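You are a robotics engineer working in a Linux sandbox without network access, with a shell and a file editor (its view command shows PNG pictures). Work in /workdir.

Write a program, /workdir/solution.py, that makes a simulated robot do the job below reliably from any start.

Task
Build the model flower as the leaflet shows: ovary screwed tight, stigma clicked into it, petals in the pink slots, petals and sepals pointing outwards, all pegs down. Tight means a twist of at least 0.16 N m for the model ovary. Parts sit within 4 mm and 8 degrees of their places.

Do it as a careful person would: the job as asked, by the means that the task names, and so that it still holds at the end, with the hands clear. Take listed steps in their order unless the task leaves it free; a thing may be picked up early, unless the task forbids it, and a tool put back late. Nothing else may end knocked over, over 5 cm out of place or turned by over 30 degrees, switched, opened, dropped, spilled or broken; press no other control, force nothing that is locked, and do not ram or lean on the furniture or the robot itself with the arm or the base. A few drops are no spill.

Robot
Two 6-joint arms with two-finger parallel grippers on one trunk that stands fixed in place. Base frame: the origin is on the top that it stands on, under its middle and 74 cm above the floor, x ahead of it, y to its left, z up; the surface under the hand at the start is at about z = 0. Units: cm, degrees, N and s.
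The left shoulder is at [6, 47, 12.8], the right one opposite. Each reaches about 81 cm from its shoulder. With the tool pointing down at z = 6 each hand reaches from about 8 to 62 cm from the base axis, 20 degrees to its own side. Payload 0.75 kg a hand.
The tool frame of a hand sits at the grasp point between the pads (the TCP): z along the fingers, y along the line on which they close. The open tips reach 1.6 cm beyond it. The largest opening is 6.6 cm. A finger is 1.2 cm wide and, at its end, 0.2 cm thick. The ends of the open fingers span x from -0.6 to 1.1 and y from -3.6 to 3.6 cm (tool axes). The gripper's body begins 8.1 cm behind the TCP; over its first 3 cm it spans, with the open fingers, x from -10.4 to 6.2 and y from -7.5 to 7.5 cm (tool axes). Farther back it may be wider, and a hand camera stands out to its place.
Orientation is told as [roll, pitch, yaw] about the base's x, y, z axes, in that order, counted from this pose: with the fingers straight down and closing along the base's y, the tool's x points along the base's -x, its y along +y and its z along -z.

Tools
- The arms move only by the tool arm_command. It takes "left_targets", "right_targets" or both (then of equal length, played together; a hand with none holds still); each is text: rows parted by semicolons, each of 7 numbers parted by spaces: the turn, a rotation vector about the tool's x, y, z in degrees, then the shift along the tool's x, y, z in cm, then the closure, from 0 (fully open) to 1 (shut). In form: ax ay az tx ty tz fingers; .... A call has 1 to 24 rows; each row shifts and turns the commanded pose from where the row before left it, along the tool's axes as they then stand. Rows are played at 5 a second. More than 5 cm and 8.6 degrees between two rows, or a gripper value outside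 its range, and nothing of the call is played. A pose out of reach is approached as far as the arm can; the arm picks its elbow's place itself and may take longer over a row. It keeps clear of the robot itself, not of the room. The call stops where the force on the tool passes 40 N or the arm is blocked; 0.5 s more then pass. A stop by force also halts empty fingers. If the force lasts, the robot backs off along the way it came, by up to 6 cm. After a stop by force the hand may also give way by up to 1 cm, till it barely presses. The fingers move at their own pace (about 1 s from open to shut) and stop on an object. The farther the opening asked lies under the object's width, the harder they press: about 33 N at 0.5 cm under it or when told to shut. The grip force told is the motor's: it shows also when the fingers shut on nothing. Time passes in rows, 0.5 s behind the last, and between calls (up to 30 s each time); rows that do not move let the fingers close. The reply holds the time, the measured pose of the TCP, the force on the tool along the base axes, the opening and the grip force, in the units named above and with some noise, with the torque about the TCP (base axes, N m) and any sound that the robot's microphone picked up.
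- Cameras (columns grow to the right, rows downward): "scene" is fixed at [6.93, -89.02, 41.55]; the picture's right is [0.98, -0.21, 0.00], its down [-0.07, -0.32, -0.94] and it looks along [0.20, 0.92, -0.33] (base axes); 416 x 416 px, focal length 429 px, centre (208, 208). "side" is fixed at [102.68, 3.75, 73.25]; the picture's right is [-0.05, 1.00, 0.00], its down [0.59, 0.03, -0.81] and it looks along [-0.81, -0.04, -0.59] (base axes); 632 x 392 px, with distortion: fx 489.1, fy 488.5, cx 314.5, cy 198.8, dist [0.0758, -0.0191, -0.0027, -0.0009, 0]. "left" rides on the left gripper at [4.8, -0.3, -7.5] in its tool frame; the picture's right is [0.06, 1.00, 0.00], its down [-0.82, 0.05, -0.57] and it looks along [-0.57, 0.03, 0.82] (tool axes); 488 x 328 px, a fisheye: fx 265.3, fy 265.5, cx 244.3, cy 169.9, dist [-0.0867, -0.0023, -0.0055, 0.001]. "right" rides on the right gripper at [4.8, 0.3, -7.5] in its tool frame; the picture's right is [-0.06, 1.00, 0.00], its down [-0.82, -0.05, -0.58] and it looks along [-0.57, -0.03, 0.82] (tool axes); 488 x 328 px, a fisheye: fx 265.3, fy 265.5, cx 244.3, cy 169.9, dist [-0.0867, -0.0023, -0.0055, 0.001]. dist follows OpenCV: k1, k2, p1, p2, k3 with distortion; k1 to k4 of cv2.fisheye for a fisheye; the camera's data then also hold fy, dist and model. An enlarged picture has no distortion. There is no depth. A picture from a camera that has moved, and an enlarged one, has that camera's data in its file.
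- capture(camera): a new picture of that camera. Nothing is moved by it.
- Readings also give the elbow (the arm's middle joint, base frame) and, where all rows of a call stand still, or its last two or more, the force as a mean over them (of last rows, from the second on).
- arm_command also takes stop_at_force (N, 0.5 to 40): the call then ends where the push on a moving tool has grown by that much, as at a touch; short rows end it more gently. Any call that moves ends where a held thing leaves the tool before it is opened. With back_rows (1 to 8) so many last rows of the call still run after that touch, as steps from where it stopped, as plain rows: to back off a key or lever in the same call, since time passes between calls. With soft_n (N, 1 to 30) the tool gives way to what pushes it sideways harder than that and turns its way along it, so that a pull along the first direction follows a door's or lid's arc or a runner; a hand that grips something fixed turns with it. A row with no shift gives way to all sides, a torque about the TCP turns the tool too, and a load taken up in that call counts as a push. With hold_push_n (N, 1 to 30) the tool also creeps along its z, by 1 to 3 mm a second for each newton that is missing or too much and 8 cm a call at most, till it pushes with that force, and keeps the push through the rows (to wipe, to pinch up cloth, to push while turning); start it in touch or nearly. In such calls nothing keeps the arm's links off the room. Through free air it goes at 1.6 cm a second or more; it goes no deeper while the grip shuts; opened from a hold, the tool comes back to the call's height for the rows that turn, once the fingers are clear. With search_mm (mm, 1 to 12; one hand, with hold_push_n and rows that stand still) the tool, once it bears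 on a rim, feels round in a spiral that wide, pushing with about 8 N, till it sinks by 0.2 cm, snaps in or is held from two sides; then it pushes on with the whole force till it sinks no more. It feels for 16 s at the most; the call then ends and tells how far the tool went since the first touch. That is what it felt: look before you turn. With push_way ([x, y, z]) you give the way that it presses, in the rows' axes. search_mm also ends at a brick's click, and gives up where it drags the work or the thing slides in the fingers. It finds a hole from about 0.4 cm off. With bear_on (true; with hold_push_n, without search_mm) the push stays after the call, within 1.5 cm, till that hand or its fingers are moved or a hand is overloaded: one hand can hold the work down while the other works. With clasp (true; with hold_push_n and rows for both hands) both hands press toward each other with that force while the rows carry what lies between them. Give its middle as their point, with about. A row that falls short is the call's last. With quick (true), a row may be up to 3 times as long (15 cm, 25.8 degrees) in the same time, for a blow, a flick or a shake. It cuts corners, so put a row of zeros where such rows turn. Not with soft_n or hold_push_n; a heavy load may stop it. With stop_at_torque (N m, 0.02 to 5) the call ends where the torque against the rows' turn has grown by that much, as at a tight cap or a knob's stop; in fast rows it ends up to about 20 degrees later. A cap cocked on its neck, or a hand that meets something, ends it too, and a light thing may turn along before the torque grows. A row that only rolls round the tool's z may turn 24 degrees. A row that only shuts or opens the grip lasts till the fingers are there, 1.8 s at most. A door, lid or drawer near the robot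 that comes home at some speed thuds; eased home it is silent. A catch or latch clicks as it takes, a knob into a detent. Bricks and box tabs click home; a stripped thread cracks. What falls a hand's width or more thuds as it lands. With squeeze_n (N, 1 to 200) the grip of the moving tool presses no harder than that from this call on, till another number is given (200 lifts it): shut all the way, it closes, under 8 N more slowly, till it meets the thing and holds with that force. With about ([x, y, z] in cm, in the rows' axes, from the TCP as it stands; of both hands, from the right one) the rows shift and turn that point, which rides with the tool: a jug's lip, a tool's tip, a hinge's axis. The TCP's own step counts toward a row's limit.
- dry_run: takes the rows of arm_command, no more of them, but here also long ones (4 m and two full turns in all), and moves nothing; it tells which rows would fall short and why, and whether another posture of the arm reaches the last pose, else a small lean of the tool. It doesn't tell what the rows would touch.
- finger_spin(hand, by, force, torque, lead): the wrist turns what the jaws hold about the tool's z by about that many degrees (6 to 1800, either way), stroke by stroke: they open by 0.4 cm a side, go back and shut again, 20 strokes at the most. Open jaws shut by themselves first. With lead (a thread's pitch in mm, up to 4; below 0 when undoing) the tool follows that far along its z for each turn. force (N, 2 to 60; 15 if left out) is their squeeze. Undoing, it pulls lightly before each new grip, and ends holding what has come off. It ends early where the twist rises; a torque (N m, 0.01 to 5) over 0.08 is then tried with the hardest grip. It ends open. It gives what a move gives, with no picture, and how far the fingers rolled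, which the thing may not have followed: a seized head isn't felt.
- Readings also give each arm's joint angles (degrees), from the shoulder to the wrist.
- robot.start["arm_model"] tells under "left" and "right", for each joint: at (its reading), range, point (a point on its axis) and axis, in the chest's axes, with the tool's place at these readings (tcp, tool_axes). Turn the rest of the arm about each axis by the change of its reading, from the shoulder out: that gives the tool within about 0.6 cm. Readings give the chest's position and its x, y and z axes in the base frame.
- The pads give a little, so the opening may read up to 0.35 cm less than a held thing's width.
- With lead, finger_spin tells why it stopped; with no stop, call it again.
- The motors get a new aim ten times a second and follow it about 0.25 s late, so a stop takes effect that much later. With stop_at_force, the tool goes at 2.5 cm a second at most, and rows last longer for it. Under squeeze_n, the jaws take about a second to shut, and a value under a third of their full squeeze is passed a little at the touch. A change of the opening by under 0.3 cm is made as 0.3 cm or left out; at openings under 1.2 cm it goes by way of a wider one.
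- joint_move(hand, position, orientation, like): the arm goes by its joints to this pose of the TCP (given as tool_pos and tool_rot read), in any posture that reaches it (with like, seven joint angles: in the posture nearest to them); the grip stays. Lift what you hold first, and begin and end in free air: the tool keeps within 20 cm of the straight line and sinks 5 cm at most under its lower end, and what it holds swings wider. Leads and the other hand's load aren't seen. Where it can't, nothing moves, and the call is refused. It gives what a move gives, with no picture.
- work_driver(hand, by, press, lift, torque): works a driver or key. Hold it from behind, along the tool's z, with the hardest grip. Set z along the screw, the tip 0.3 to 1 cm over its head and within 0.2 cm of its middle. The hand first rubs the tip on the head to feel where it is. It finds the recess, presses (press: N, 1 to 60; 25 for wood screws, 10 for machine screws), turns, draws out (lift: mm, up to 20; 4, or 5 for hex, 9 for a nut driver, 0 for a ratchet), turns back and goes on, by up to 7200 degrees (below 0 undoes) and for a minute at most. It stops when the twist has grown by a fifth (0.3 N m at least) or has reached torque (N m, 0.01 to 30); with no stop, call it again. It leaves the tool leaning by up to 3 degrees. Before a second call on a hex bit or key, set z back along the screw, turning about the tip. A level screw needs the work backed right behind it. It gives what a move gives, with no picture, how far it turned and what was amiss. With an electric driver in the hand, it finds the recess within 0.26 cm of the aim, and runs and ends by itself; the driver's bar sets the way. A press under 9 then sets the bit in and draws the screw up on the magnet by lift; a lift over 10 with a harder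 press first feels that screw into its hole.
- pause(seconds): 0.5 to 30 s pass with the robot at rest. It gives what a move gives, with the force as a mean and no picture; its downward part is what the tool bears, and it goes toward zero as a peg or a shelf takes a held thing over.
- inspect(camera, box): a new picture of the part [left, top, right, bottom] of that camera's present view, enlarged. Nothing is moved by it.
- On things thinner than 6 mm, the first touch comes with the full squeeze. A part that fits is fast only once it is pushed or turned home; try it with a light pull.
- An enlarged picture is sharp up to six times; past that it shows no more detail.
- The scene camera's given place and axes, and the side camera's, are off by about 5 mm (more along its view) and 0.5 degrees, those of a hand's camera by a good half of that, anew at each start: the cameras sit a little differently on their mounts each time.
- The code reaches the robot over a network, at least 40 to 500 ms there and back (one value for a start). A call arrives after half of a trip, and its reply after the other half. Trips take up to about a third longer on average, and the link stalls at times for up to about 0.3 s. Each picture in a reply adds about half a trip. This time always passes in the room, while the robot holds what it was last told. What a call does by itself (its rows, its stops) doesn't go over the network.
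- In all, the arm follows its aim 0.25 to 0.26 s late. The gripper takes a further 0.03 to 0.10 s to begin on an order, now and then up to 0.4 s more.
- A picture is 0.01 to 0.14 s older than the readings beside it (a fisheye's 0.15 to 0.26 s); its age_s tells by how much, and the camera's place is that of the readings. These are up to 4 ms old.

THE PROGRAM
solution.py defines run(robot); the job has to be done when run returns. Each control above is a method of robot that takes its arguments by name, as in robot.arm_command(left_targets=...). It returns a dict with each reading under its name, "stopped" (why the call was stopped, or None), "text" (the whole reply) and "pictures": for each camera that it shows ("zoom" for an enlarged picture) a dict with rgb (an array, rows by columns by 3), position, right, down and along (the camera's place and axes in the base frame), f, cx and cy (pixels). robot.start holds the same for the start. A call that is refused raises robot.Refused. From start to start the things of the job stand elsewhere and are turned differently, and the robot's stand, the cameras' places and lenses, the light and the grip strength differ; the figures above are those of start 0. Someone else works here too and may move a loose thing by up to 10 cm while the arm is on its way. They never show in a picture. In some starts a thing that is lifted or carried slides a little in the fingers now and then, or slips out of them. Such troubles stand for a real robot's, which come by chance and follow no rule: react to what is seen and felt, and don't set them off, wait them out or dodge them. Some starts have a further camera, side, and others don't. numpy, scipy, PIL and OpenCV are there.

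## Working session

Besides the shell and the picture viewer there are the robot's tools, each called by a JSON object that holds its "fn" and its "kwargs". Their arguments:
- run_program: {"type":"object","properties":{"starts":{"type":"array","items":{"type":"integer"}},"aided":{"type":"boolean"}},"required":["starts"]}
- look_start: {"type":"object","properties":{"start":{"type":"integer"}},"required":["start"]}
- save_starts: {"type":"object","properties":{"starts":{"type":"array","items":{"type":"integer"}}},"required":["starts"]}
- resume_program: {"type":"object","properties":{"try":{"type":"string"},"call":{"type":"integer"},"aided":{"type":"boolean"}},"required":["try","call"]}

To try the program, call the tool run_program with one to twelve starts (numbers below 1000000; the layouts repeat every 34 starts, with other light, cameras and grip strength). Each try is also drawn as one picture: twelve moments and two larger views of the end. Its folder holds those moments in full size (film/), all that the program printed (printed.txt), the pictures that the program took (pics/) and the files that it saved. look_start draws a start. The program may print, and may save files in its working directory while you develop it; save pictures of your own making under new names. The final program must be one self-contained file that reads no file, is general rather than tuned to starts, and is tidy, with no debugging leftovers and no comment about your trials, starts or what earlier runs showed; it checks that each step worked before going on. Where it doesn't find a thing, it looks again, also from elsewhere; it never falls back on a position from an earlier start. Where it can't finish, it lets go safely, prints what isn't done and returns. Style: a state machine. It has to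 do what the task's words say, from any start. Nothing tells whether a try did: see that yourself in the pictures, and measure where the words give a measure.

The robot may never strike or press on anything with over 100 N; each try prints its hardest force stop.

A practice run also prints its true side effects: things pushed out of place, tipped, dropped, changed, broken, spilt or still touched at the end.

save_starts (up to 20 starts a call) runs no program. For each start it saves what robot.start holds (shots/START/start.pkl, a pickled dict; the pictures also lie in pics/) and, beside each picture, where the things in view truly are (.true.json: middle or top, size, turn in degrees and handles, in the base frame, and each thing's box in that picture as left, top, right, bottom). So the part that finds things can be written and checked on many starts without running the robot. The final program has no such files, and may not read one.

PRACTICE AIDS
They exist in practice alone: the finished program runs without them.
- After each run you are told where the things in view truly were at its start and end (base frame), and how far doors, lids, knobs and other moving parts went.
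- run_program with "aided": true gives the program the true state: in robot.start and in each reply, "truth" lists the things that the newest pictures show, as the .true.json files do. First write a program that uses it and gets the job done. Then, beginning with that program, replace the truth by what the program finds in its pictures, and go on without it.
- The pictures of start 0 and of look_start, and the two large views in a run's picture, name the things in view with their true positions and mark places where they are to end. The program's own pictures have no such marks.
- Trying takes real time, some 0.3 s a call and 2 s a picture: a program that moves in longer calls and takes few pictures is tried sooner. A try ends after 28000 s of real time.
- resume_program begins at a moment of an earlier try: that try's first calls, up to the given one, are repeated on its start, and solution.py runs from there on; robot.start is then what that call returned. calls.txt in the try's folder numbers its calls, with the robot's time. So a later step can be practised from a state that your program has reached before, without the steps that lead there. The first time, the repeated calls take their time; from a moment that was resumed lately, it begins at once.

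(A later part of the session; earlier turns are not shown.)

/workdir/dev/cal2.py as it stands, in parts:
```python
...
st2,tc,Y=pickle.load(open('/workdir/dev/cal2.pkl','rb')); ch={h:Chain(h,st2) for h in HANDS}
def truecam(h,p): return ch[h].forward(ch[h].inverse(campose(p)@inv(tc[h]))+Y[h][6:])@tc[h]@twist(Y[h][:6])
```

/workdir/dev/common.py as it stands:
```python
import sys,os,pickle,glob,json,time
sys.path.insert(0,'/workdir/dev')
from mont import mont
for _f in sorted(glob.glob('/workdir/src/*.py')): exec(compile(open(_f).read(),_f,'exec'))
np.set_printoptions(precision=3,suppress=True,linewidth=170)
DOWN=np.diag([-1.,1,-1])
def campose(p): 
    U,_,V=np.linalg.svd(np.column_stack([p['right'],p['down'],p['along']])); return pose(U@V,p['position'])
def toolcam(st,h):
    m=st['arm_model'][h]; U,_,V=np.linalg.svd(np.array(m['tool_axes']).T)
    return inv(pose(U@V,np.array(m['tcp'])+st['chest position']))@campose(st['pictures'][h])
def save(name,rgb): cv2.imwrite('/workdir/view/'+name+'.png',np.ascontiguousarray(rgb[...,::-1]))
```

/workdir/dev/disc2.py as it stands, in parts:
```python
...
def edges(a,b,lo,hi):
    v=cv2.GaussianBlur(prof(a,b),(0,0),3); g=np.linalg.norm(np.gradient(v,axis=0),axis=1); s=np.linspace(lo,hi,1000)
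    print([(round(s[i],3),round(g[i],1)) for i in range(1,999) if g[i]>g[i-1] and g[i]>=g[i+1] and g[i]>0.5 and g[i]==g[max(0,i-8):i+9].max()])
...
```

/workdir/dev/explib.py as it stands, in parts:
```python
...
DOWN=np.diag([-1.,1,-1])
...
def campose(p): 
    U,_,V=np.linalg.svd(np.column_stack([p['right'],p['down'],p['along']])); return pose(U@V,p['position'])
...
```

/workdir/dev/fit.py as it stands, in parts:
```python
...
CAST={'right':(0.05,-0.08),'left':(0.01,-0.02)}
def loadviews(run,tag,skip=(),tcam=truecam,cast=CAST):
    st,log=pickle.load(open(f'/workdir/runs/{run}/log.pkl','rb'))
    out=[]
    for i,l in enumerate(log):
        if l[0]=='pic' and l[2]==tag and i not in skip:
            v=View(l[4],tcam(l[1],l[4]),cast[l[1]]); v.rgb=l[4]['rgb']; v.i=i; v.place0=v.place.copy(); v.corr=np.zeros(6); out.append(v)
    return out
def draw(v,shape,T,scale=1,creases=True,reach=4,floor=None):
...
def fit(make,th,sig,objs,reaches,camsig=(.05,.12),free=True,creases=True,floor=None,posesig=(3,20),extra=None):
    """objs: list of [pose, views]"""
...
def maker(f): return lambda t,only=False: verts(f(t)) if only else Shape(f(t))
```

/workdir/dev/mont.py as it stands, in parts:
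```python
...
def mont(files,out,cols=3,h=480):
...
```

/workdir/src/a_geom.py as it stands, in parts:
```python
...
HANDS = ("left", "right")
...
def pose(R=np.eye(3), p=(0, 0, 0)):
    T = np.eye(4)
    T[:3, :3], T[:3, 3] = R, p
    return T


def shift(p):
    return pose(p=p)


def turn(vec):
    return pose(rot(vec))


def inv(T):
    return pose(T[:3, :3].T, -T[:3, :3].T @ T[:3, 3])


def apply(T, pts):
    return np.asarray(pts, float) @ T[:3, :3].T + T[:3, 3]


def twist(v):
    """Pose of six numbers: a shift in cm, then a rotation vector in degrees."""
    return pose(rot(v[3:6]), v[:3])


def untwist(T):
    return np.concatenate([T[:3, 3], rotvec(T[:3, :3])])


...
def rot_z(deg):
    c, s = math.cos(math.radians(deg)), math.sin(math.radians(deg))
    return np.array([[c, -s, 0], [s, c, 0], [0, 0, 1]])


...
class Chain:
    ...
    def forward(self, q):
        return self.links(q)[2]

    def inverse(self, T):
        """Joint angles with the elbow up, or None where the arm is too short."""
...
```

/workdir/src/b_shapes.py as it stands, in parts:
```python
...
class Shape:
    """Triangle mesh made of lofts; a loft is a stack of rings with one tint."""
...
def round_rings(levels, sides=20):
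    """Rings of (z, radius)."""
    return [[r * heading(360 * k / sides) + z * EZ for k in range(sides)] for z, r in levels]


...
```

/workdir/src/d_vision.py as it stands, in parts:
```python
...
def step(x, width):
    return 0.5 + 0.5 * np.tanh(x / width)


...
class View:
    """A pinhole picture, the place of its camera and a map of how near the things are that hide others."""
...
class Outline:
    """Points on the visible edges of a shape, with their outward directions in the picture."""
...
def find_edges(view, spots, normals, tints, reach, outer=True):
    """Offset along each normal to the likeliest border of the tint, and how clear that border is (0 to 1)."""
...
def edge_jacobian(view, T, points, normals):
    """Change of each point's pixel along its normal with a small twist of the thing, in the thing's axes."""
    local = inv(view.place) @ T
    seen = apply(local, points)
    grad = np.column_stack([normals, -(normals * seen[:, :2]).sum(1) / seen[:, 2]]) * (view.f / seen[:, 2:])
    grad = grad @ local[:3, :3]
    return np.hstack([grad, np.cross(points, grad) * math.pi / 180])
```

View /workdir/view/gr.png

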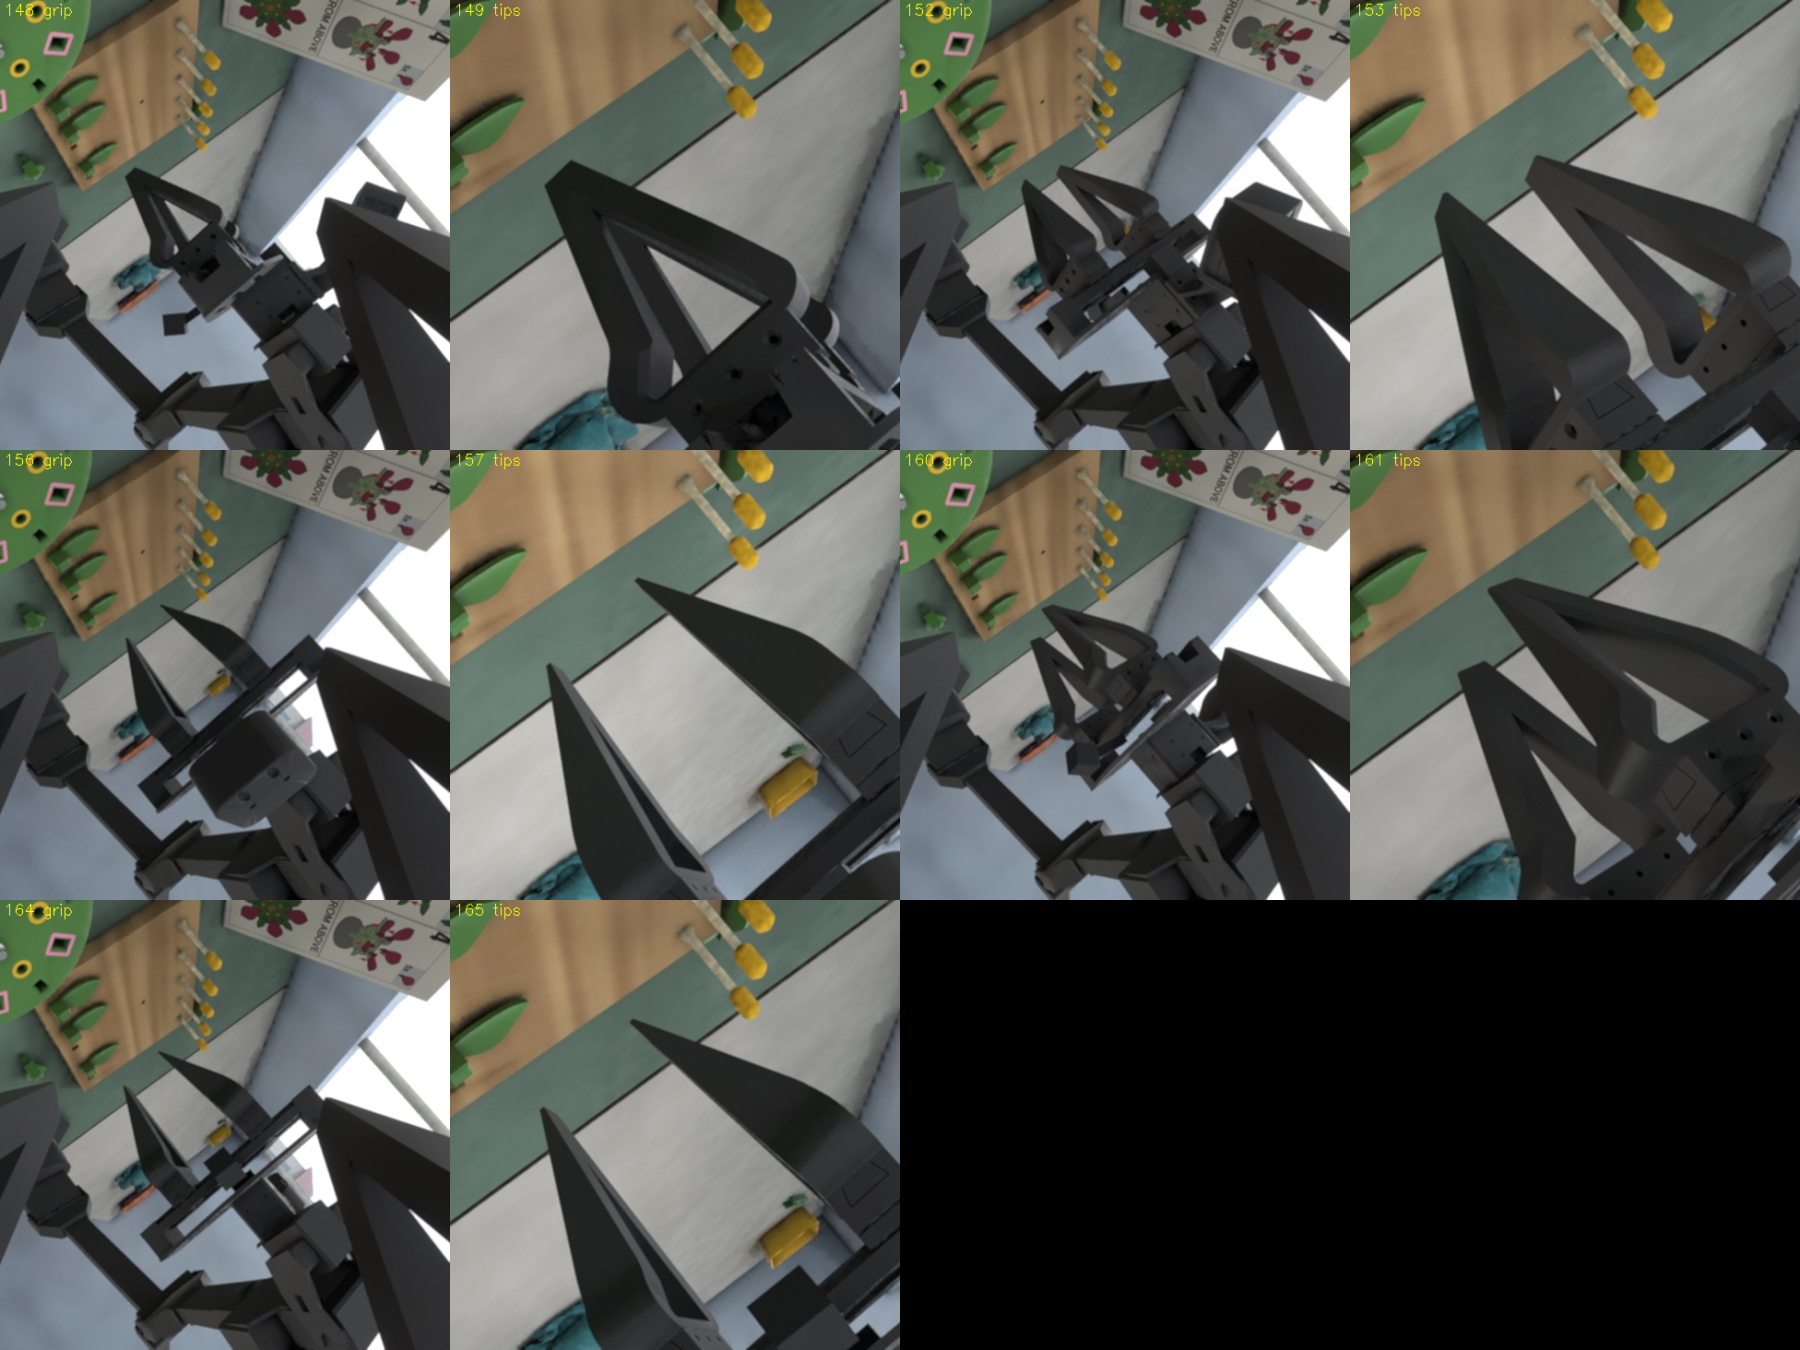

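View /workdir/view/fi.png

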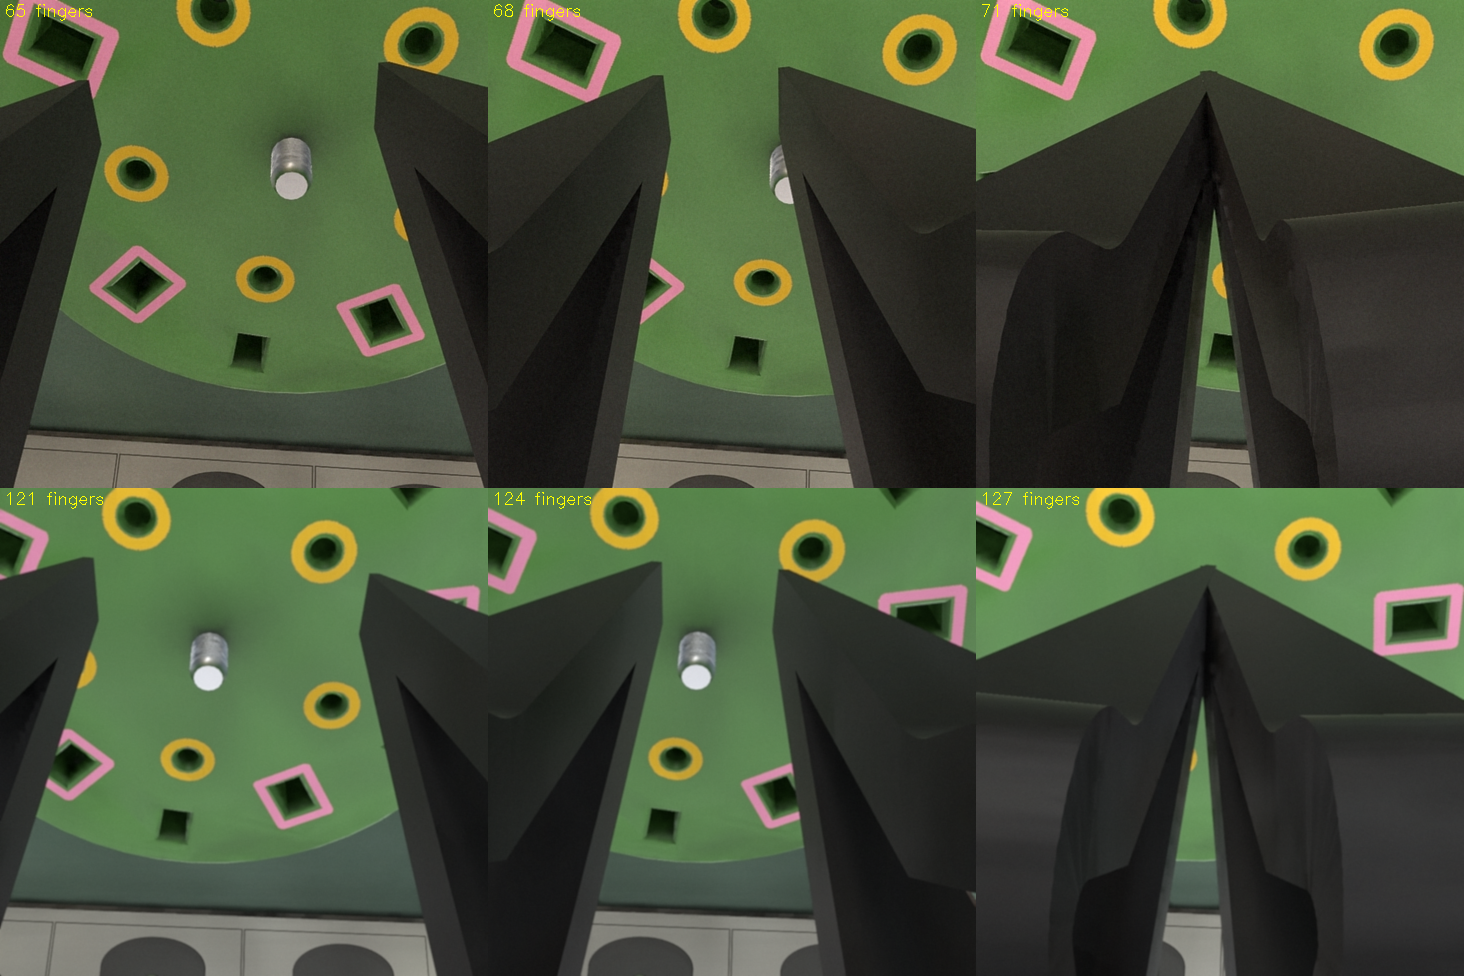

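```bash
cd /workdir; cat > dev/fit_finger.py <<'E'
from fit import *
import cal2
TINTS['steel']=lambda u,v,l: step(u+0.14,0.03)*step(0.25-u,0.04)*step(v+0.2,0.04)*step(80-l,10)
def rings(t,w,s):
    zt,x0,x1,yi,yo=t[:5]; out=[[(x1,yi,zt),(x0,yi,zt),(x0,yo,zt),(x1,yo,zt)]]
    for z,(a,b,c,d) in zip((-1.5,-4.2,-5.6,-7.0),t[5:].reshape(-1,4)): out.append([(b,c,z),(a,c,z),(a,d,z),(b,d,z)])
    return (np.array(out)+[0,w/2,0])*[1,s,1]
th=np.array([1.6,-.5,.7,0,.15, -1.3,1.4,.2,1.2, -2.1,2.1,.4,2.2, -2.5,2.6,.5,2.6, -2.6,2.7,.6,2.4])
sig=[.02,.3,.3,.1,.1]+[.5]*16
st,log=pickle.load(open('runs/007_start2/log.pkl','rb'))
groups=[]
V=[]
for i,l in enumerate(log):
    if l[0]=='other': O=l[1:]
    if l[0]=='pic' and l[2]=='tips':
        Tr=O[0] if np.shape(O[0])==(4,4) else O[1]; Tr=cal2.ch['right'].forward(cal2.ch['right'].inverse(Tr)+cal2.Y['right'][6:])
        v=View(l[4],inv(shift([-.0,0,0])@Tr)@truecam('left',l[4]),CAST['left']); v.rgb=l[4]['rgb']; v.i=i; v.w=O[-1]; v.grp=i; V.append(v)
st,log=pickle.load(open('runs/006_start2/log.pkl','rb'))
for i,l in enumerate(log):
    if l[0]=='pic' and l[2]=='fingers':
        h=l[1]; p=l[4]; print(i,h,l[3],l[5:],[k for k in range(i-3,i) if log[k][0]=='move'])
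        o=[m for m in log[:i] if m[0]=='move' and m[1]==h][-1][3]
        Tt=pose(Rotation.from_euler('xyz',o[h+'_tool_rot'],degrees=True).as_matrix()@DOWN,o[h+'_tool_pos'])
        v=View(p,inv(Tt)@campose(p),CAST[h]); v.rgb=p['rgb']; v.i=i; v.w=o[h+'_gripper_width']; v.grp=h; V.append(v); print(v.w,untwist(inv(cal2.tc[h])@v.place))
        v.place=cal2.tc[h]@twist(cal2.Y[h][:6])@pose((inv(cal2.tc[h])@v.place)[:3,:3])
print(cal2.Y)
mk=lambda t,w: Shape([(rings(t,w,1),'steel'),(rings(t,w,-1),'steel')])
pickle.dump(V,open('dev/fingerV.pkl','wb'))
mont([draw(v,mk(th,v.w),np.eye(4),creases=False) for v in V],'view/a.png',4,480)
E
python3 dev/fit_finger.py
```

```text
65 right [160, 90, 330, 260] (4.0,) [62, 63, 64]
4.0 [-0.02   0.032  0.003  0.047  0.013  0.008]
68 right [160, 90, 330, 260] (1.6,) [66, 67]
1.6 [ 0.012  0.015 -0.032 -0.062 -0.002 -0.001]
71 right [160, 90, 330, 260] (0.0,) [69, 70]
0.0 [ 0.007  0.011 -0.027  0.025 -0.001 -0.007]
121 left [160, 90, 330, 260] (4.0,) [119, 120]
4.0 [ 0.013 -0.01  -0.019 -0.025  0.015 -0.048]
124 left [160, 90, 330, 260] (1.7,) [122, 123]
1.7 [ 0.011 -0.011 -0.019  0.017 -0.017  0.018]
127 left [160, 90, 330, 260] (0.0,) [125, 126]
0.0 [ 0.021 -0.007 -0.    -0.028 -0.042 -0.016]
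{'left': array([ 0.188,  0.043, -0.125, -0.132, -0.08 , -0.078,  0.215,  0.162,  0.197, -0.183,  0.335,  1.35 ]), 'right': array([ 0.073,  0.022,  0.427, -0.021, -0.092, -0.09 , -1.134,  0.606, -0.373,  0.642,  2.779, -5.861])}
```

View /workdir/view/a.png

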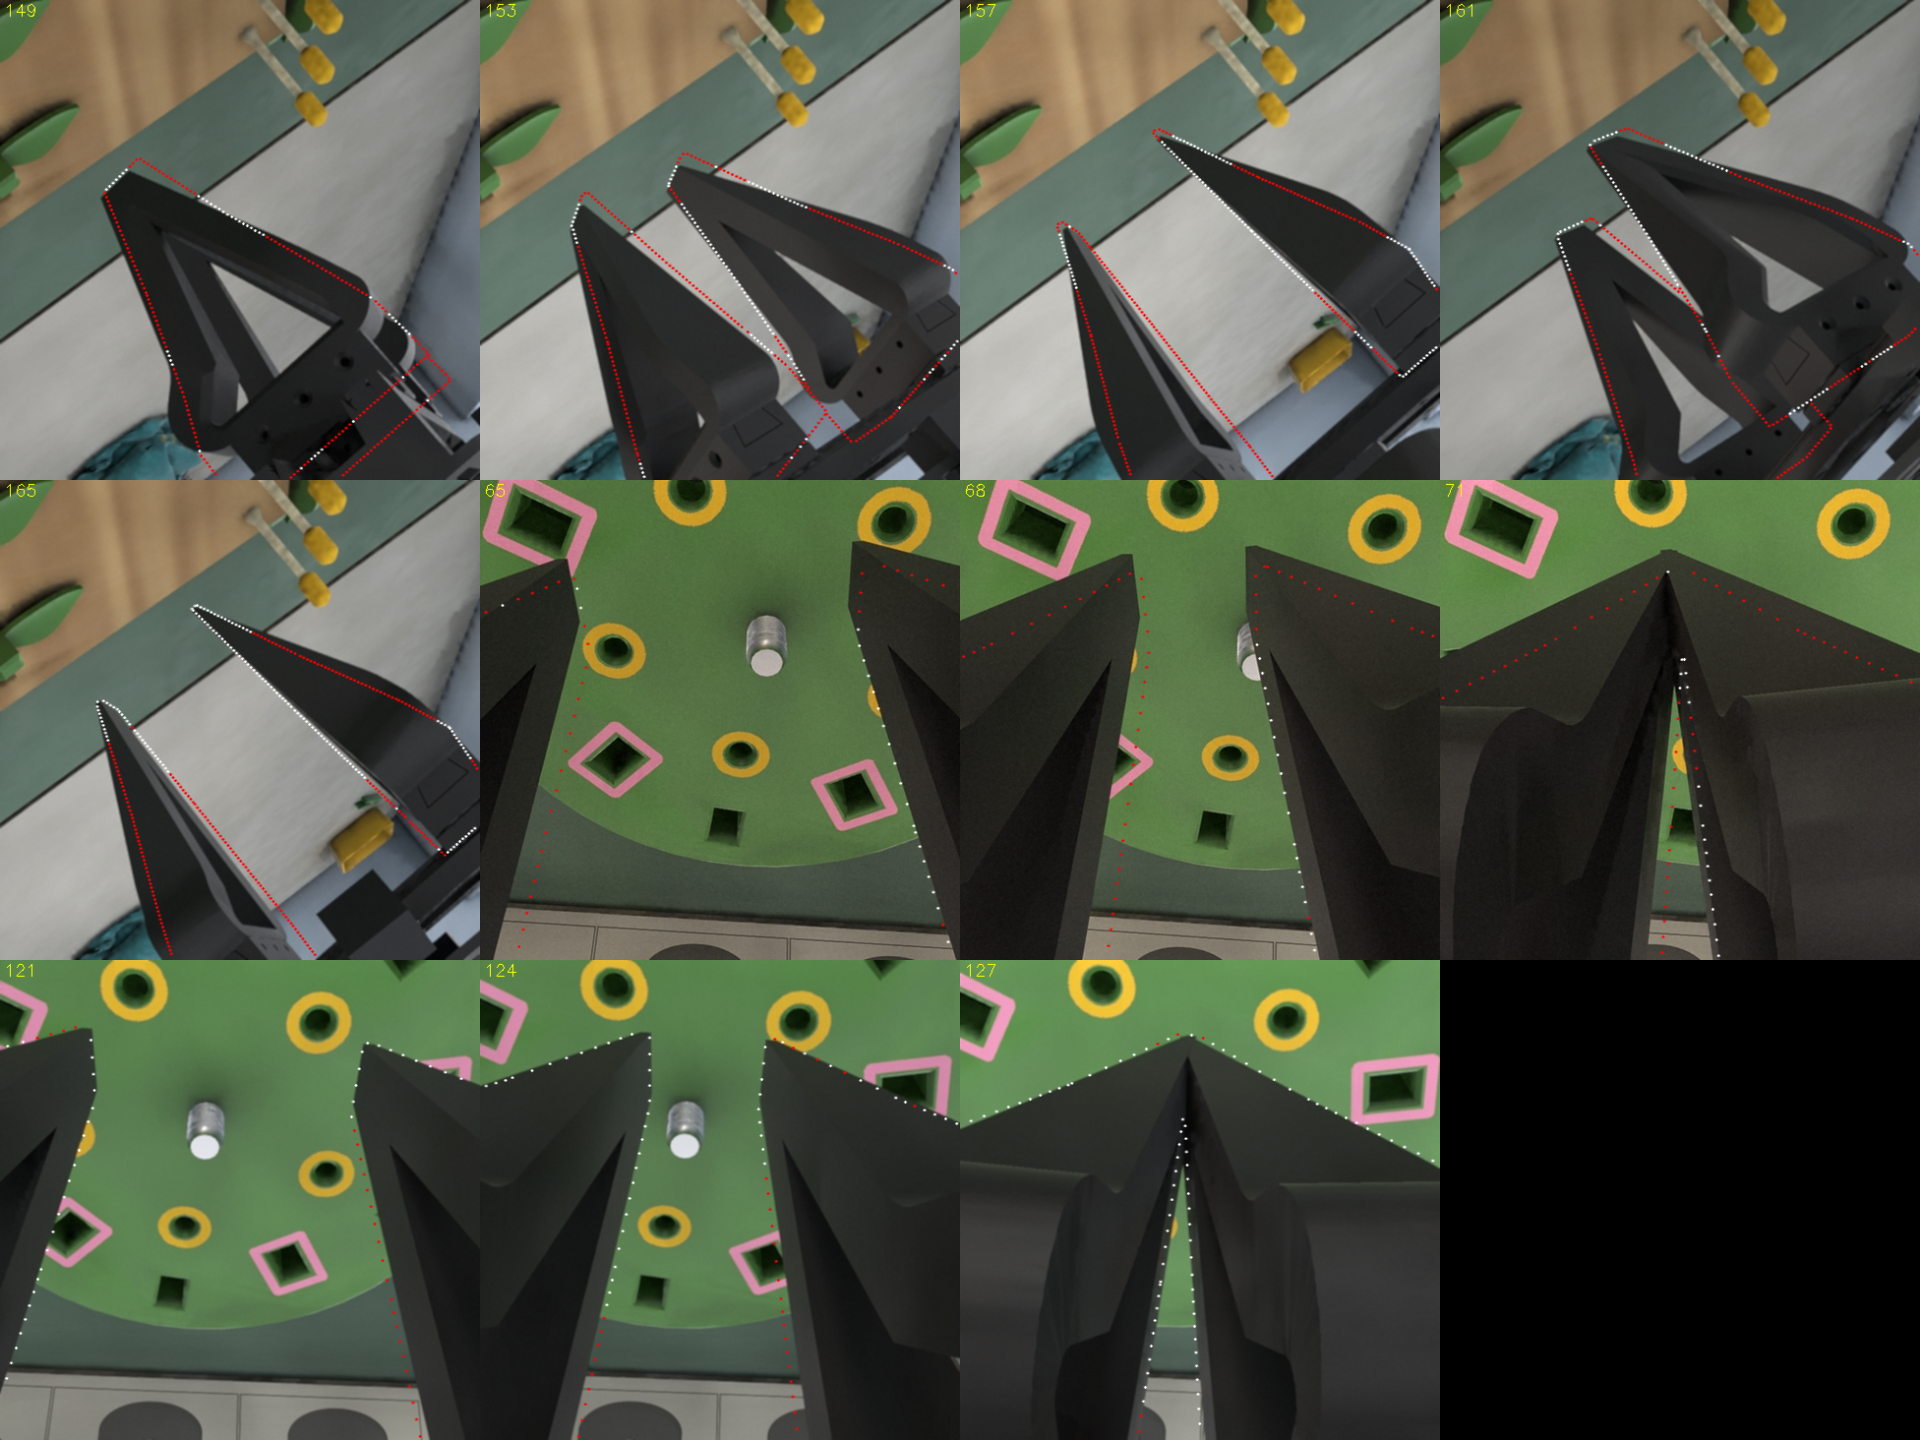

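```bash
cd /workdir; cat >> dev/fit_finger.py <<'E'
th0=th.copy(); sig=np.array(sig); n=len(th); G={'left':0,'right':1}; N=n+18
corr=np.zeros((3,6))
for v in V: v.g=G.get(v.grp,2); v.place0=v.place.copy()
cs=np.array([[.25]*3+[.25]*3]*2+[[.6]*3+[.4]*3]).ravel()
for reach in [25,20,15,12,10,8,6,5,4,3,3,3,2,2]:
    H=np.zeros((N,N)); g=np.zeros(N); S_=[]
    for v in V:
        S=mk(th,v.w); dV=np.array([(mk(th+1e-3*e,v.w).vertices-S.vertices)/1e-3 for e in np.eye(n)]); T=np.eye(4)
        o=Outline(v,S,T,900,False); k=(o.points[:,2]>-6.3)&o.outer
        d,c=find_edges(v,o.spots,o.normals,o.tints,reach,o.outer); c=c*k
        Jp=edge_jacobian(v,T,o.points,o.normals); a,b=S.edges[o.edge].T; J=np.zeros((len(d),N))
        J[:,:n]=np.einsum('kpi,pi->pk',dV[:,a]*(1-o.part)[:,None]+dV[:,b]*o.part[:,None],Jp[:,:3])
        J[:,n+6*v.g:n+6*v.g+6]=-edge_jacobian(v,v.place,apply(inv(v.place),o.points),o.normals)
        s=max(1,reach/3); w=c/(1+(d/s)**2)/s**2*0.1
        H+=J.T@(J*w[:,None]); g+=J.T@(w*d); S_.append(np.sqrt((w*d*d).sum()/w.sum()))
    sg=np.concatenate([sig,cs]); H+=np.diag(1/sg**2); g-=np.concatenate([th-th0,corr.ravel()])/sg**2
    x=np.linalg.solve(H,g); th=th+x[:n]; corr+=x[n:].reshape(3,6)
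    for v in V: v.place=v.place0@twist(corr[v.g])
print(np.array(S_),th[:5],th[5:].reshape(-1,4),corr,sep='\n')
for h in HANDS: print(h,untwist(twist(cal2.Y[h][:6])@twist(corr[G[h]])), (cal2.tc[h]@twist(cal2.Y[h][:6])@twist(corr[G[h]]))[:3,3],cal2.tc[h][:3,3])
mont([draw(v,mk(th,v.w),np.eye(4),creases=False) for v in V],'view/a.png',4,480)
E
python3 dev/fit_finger.py | tail -12
```

```text
{'left': array([ 0.188,  0.043, -0.125, -0.132, -0.08 , -0.078,  0.215,  0.162,  0.197, -0.183,  0.335,  1.35 ]), 'right': array([ 0.073,  0.022,  0.427, -0.021, -0.092, -0.09 , -1.134,  0.606, -0.373,  0.642,  2.779, -5.861])}
[0.376 0.827 0.45  0.541 0.699 0.296 0.504 0.871 0.452 0.405 0.852]
[ 1.598 -0.147  0.851 -0.017  0.11 ]
[[-1.326  1.422  0.312  1.511]
 [-2.359  1.971  0.606  2.641]
 [-2.658  2.882  0.787  2.579]
 [-2.487  2.875  0.805  2.586]]
[[-0.006 -0.138 -0.09  -0.052 -0.051  0.185]
 [ 0.117  0.177 -0.087  0.039  0.039  0.006]
 [ 0.059 -0.008  0.246  0.283 -0.078 -0.461]]
left [ 0.182 -0.096 -0.215 -0.184 -0.13   0.107] [ 4.795 -0.077 -7.729] [ 4.583 -0.247 -7.608]
right [ 0.19   0.198  0.339  0.019 -0.053 -0.083] [ 4.486  0.37  -7.334] [ 4.854  0.201 -7.499]
```

View /workdir/view/a.png

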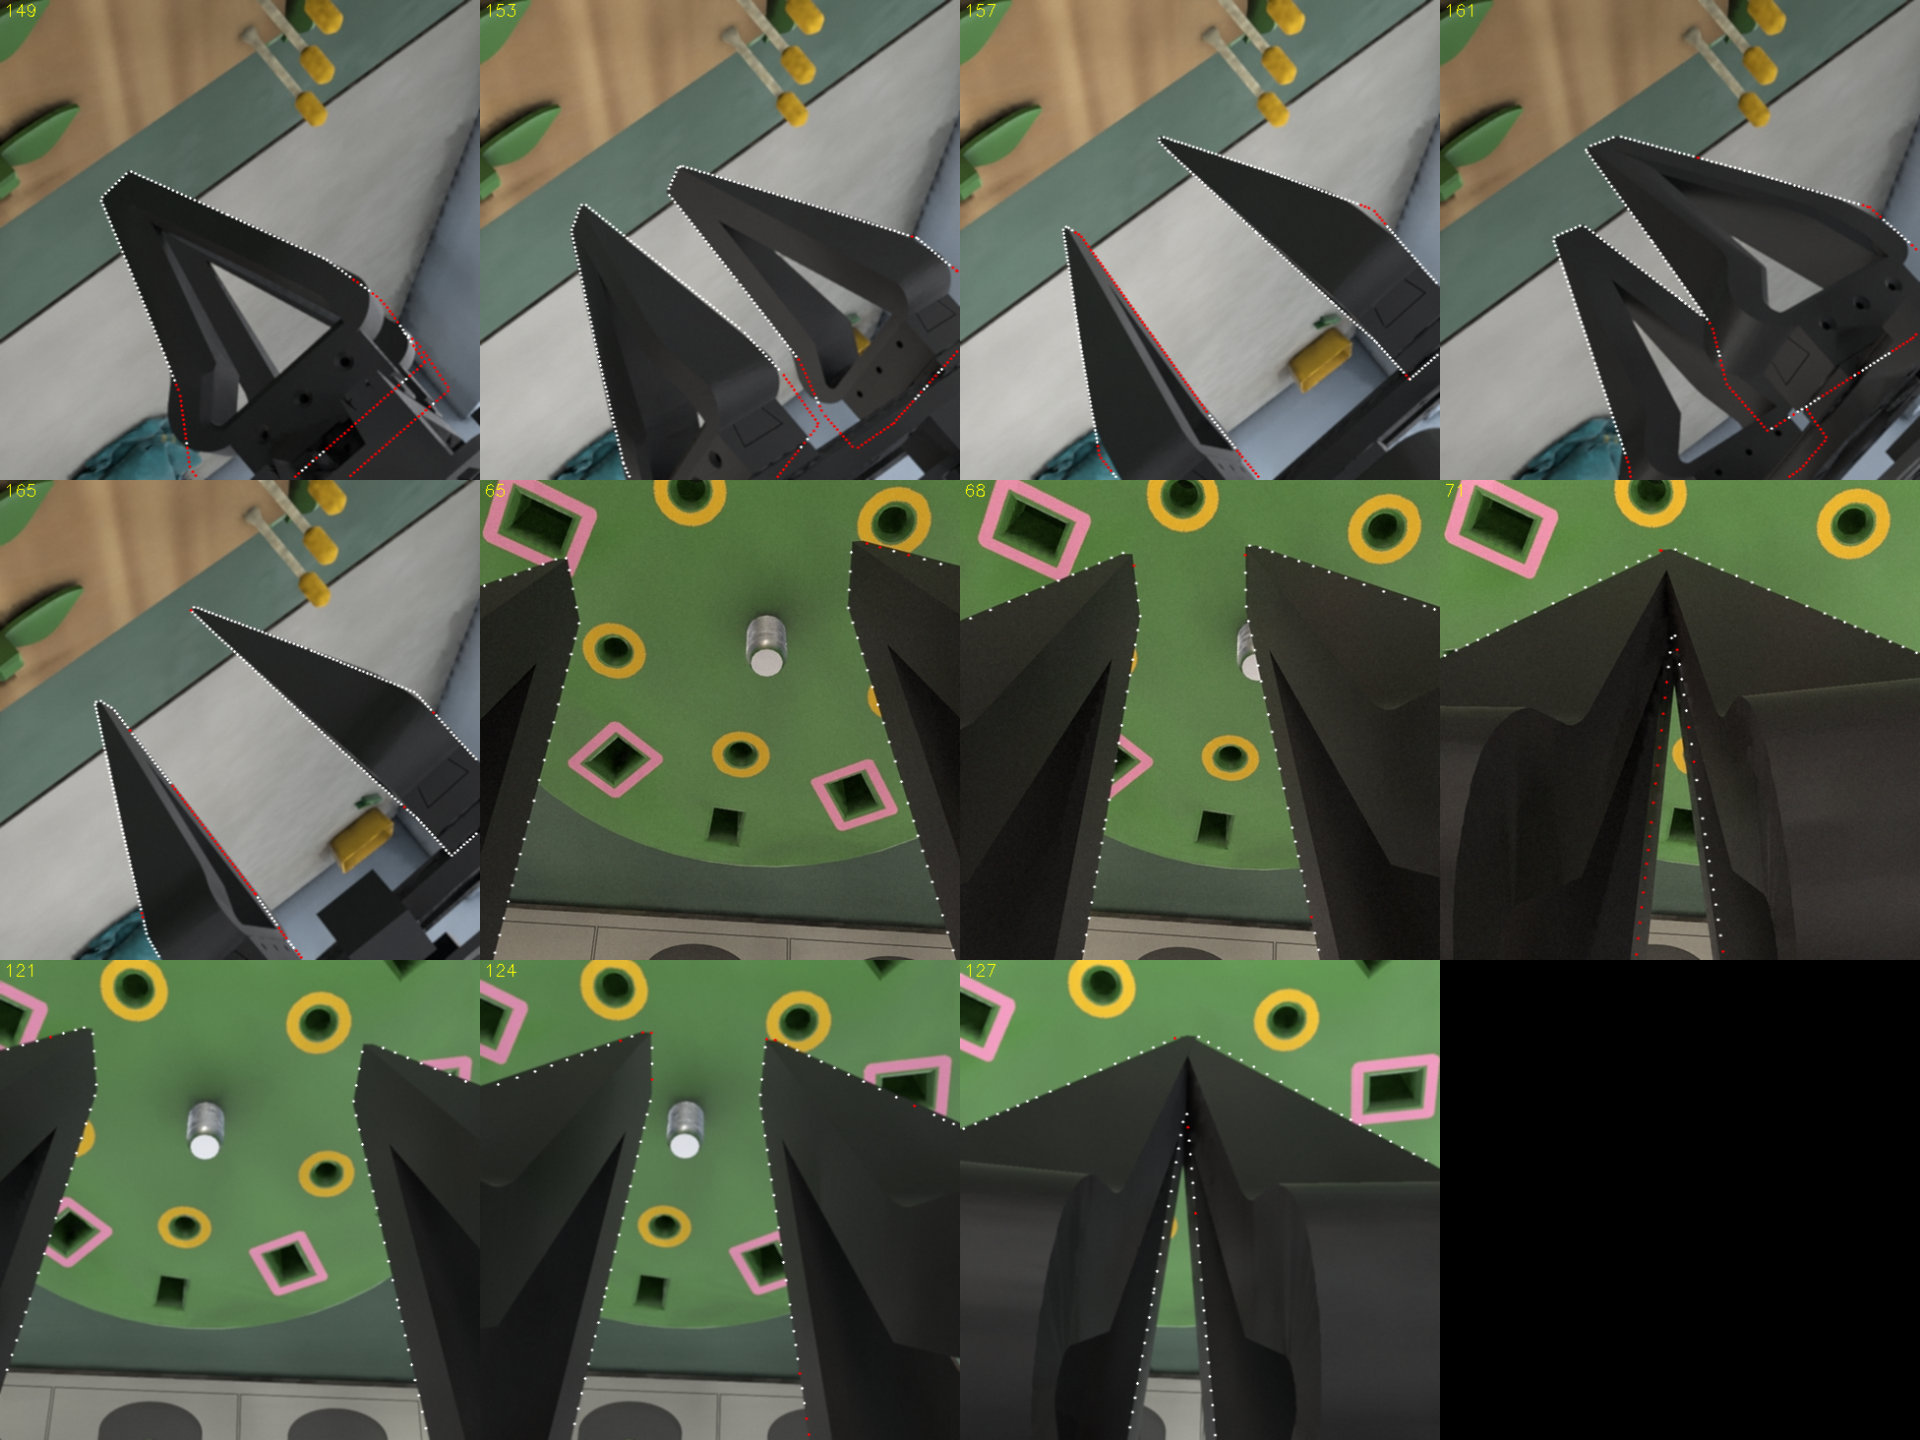

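```bash
cd /workdir
cat > dev/fit_stand.py <<'E'
from fit import *
TINTS['steel']=lambda u,v,l: step(u+0.14,0.03)*step(0.25-u,0.04)*step(v+0.2,0.04)
def rect(a,b,c,z): return [(x,y,z) for x,y in [(a,b-c),(a-c,b),(c-a,b),(-a,b-c),(-a,c-b),(c-a,-b),(a-c,-b),(a,c-b)]]
def lofts(t):
    ry,a,b,c,rs,h,ch,cr,zp=t; out=[]
    for k in range(5):
        out.append((apply(turn([0,0,72*k])@shift([3.3,0,0]),round_rings([(-.004,ry),(0,ry)],16)),'yellow'))
        out.append((apply(turn([0,0,72*k+36])@shift([5,0,0]),[rect(a,b,c,zp-.004),rect(a,b,c,zp)]),'pink'))
    out.append((round_rings([(0,rs),(h-ch,rs),(h,rs-cr)],16),'steel'))
    return out
V=loadviews('006_start2','disc'); print(len(V))
objs=[[pose(rot_z(-6),[28.3,1.1,11.]),V]]
make=maker(lofts)
th,sd=fit(make,[.68,.955,.805,.08,.4,1.4,.2,.1,0],[.1,.1,.1,.05,.1,.3,.1,.1,.05],objs,[25,20,14,10,8,6,5,4,3,3,2,2],creases=False,camsig=(.1,.3))
print(th,sd,objs[0][0],sep='\n'); S=make(th); T=objs[0][0]
D=Shape([(round_rings([(-2,7.),(0,7.)],60),'green')])
ims=[]
for v in V[::3]:
    im=draw(v,S,T,creases=False); v.rgb=im[...,::-1]; ims.append(draw(v,D,T,creases=True))
mont(ims[:12],'view/a.png',4,480)
E
python3 dev/fit_stand.py
```

```text
46
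rms/clear [[0.167 0.157 0.161 0.169 0.139 0.178 0.152 0.136 0.15  0.173 0.162 0.159 0.163 0.148 0.155 0.151 0.143 0.178 0.159 0.153 0.155 0.172 0.135 0.153 0.16  0.168 0.159
  0.162 0.168 0.156 0.175 0.174 0.156 0.159 0.152 0.144 0.153 0.149 0.16  0.155 0.16  0.183 0.163 0.155 0.152 0.199]
 [0.996 0.999 0.994 0.998 0.978 0.963 0.999 0.916 0.879 0.954 0.968 0.973 0.881 0.999 0.999 0.992 0.994 0.985 0.998 0.998 0.999 0.992 0.871 0.996 0.997 0.99  0.995
  0.993 0.995 0.996 0.994 0.994 0.997 0.997 0.962 0.992 0.997 0.987 0.995 0.986 0.994 0.991 0.982 0.995 0.99  0.923]]
[ 0.691  0.956  0.805  0.119  0.404  1.272  0.521  0.099 -0.002]
[0.001 0.001 0.001 0.003 0.003 0.024 0.044 0.009 0.003]
[[ 0.993  0.118  0.    28.054]
 [-0.118  0.993 -0.     0.948]
 [-0.    -0.     1.    10.995]
 [ 0.     0.     0.     1.   ]]
```

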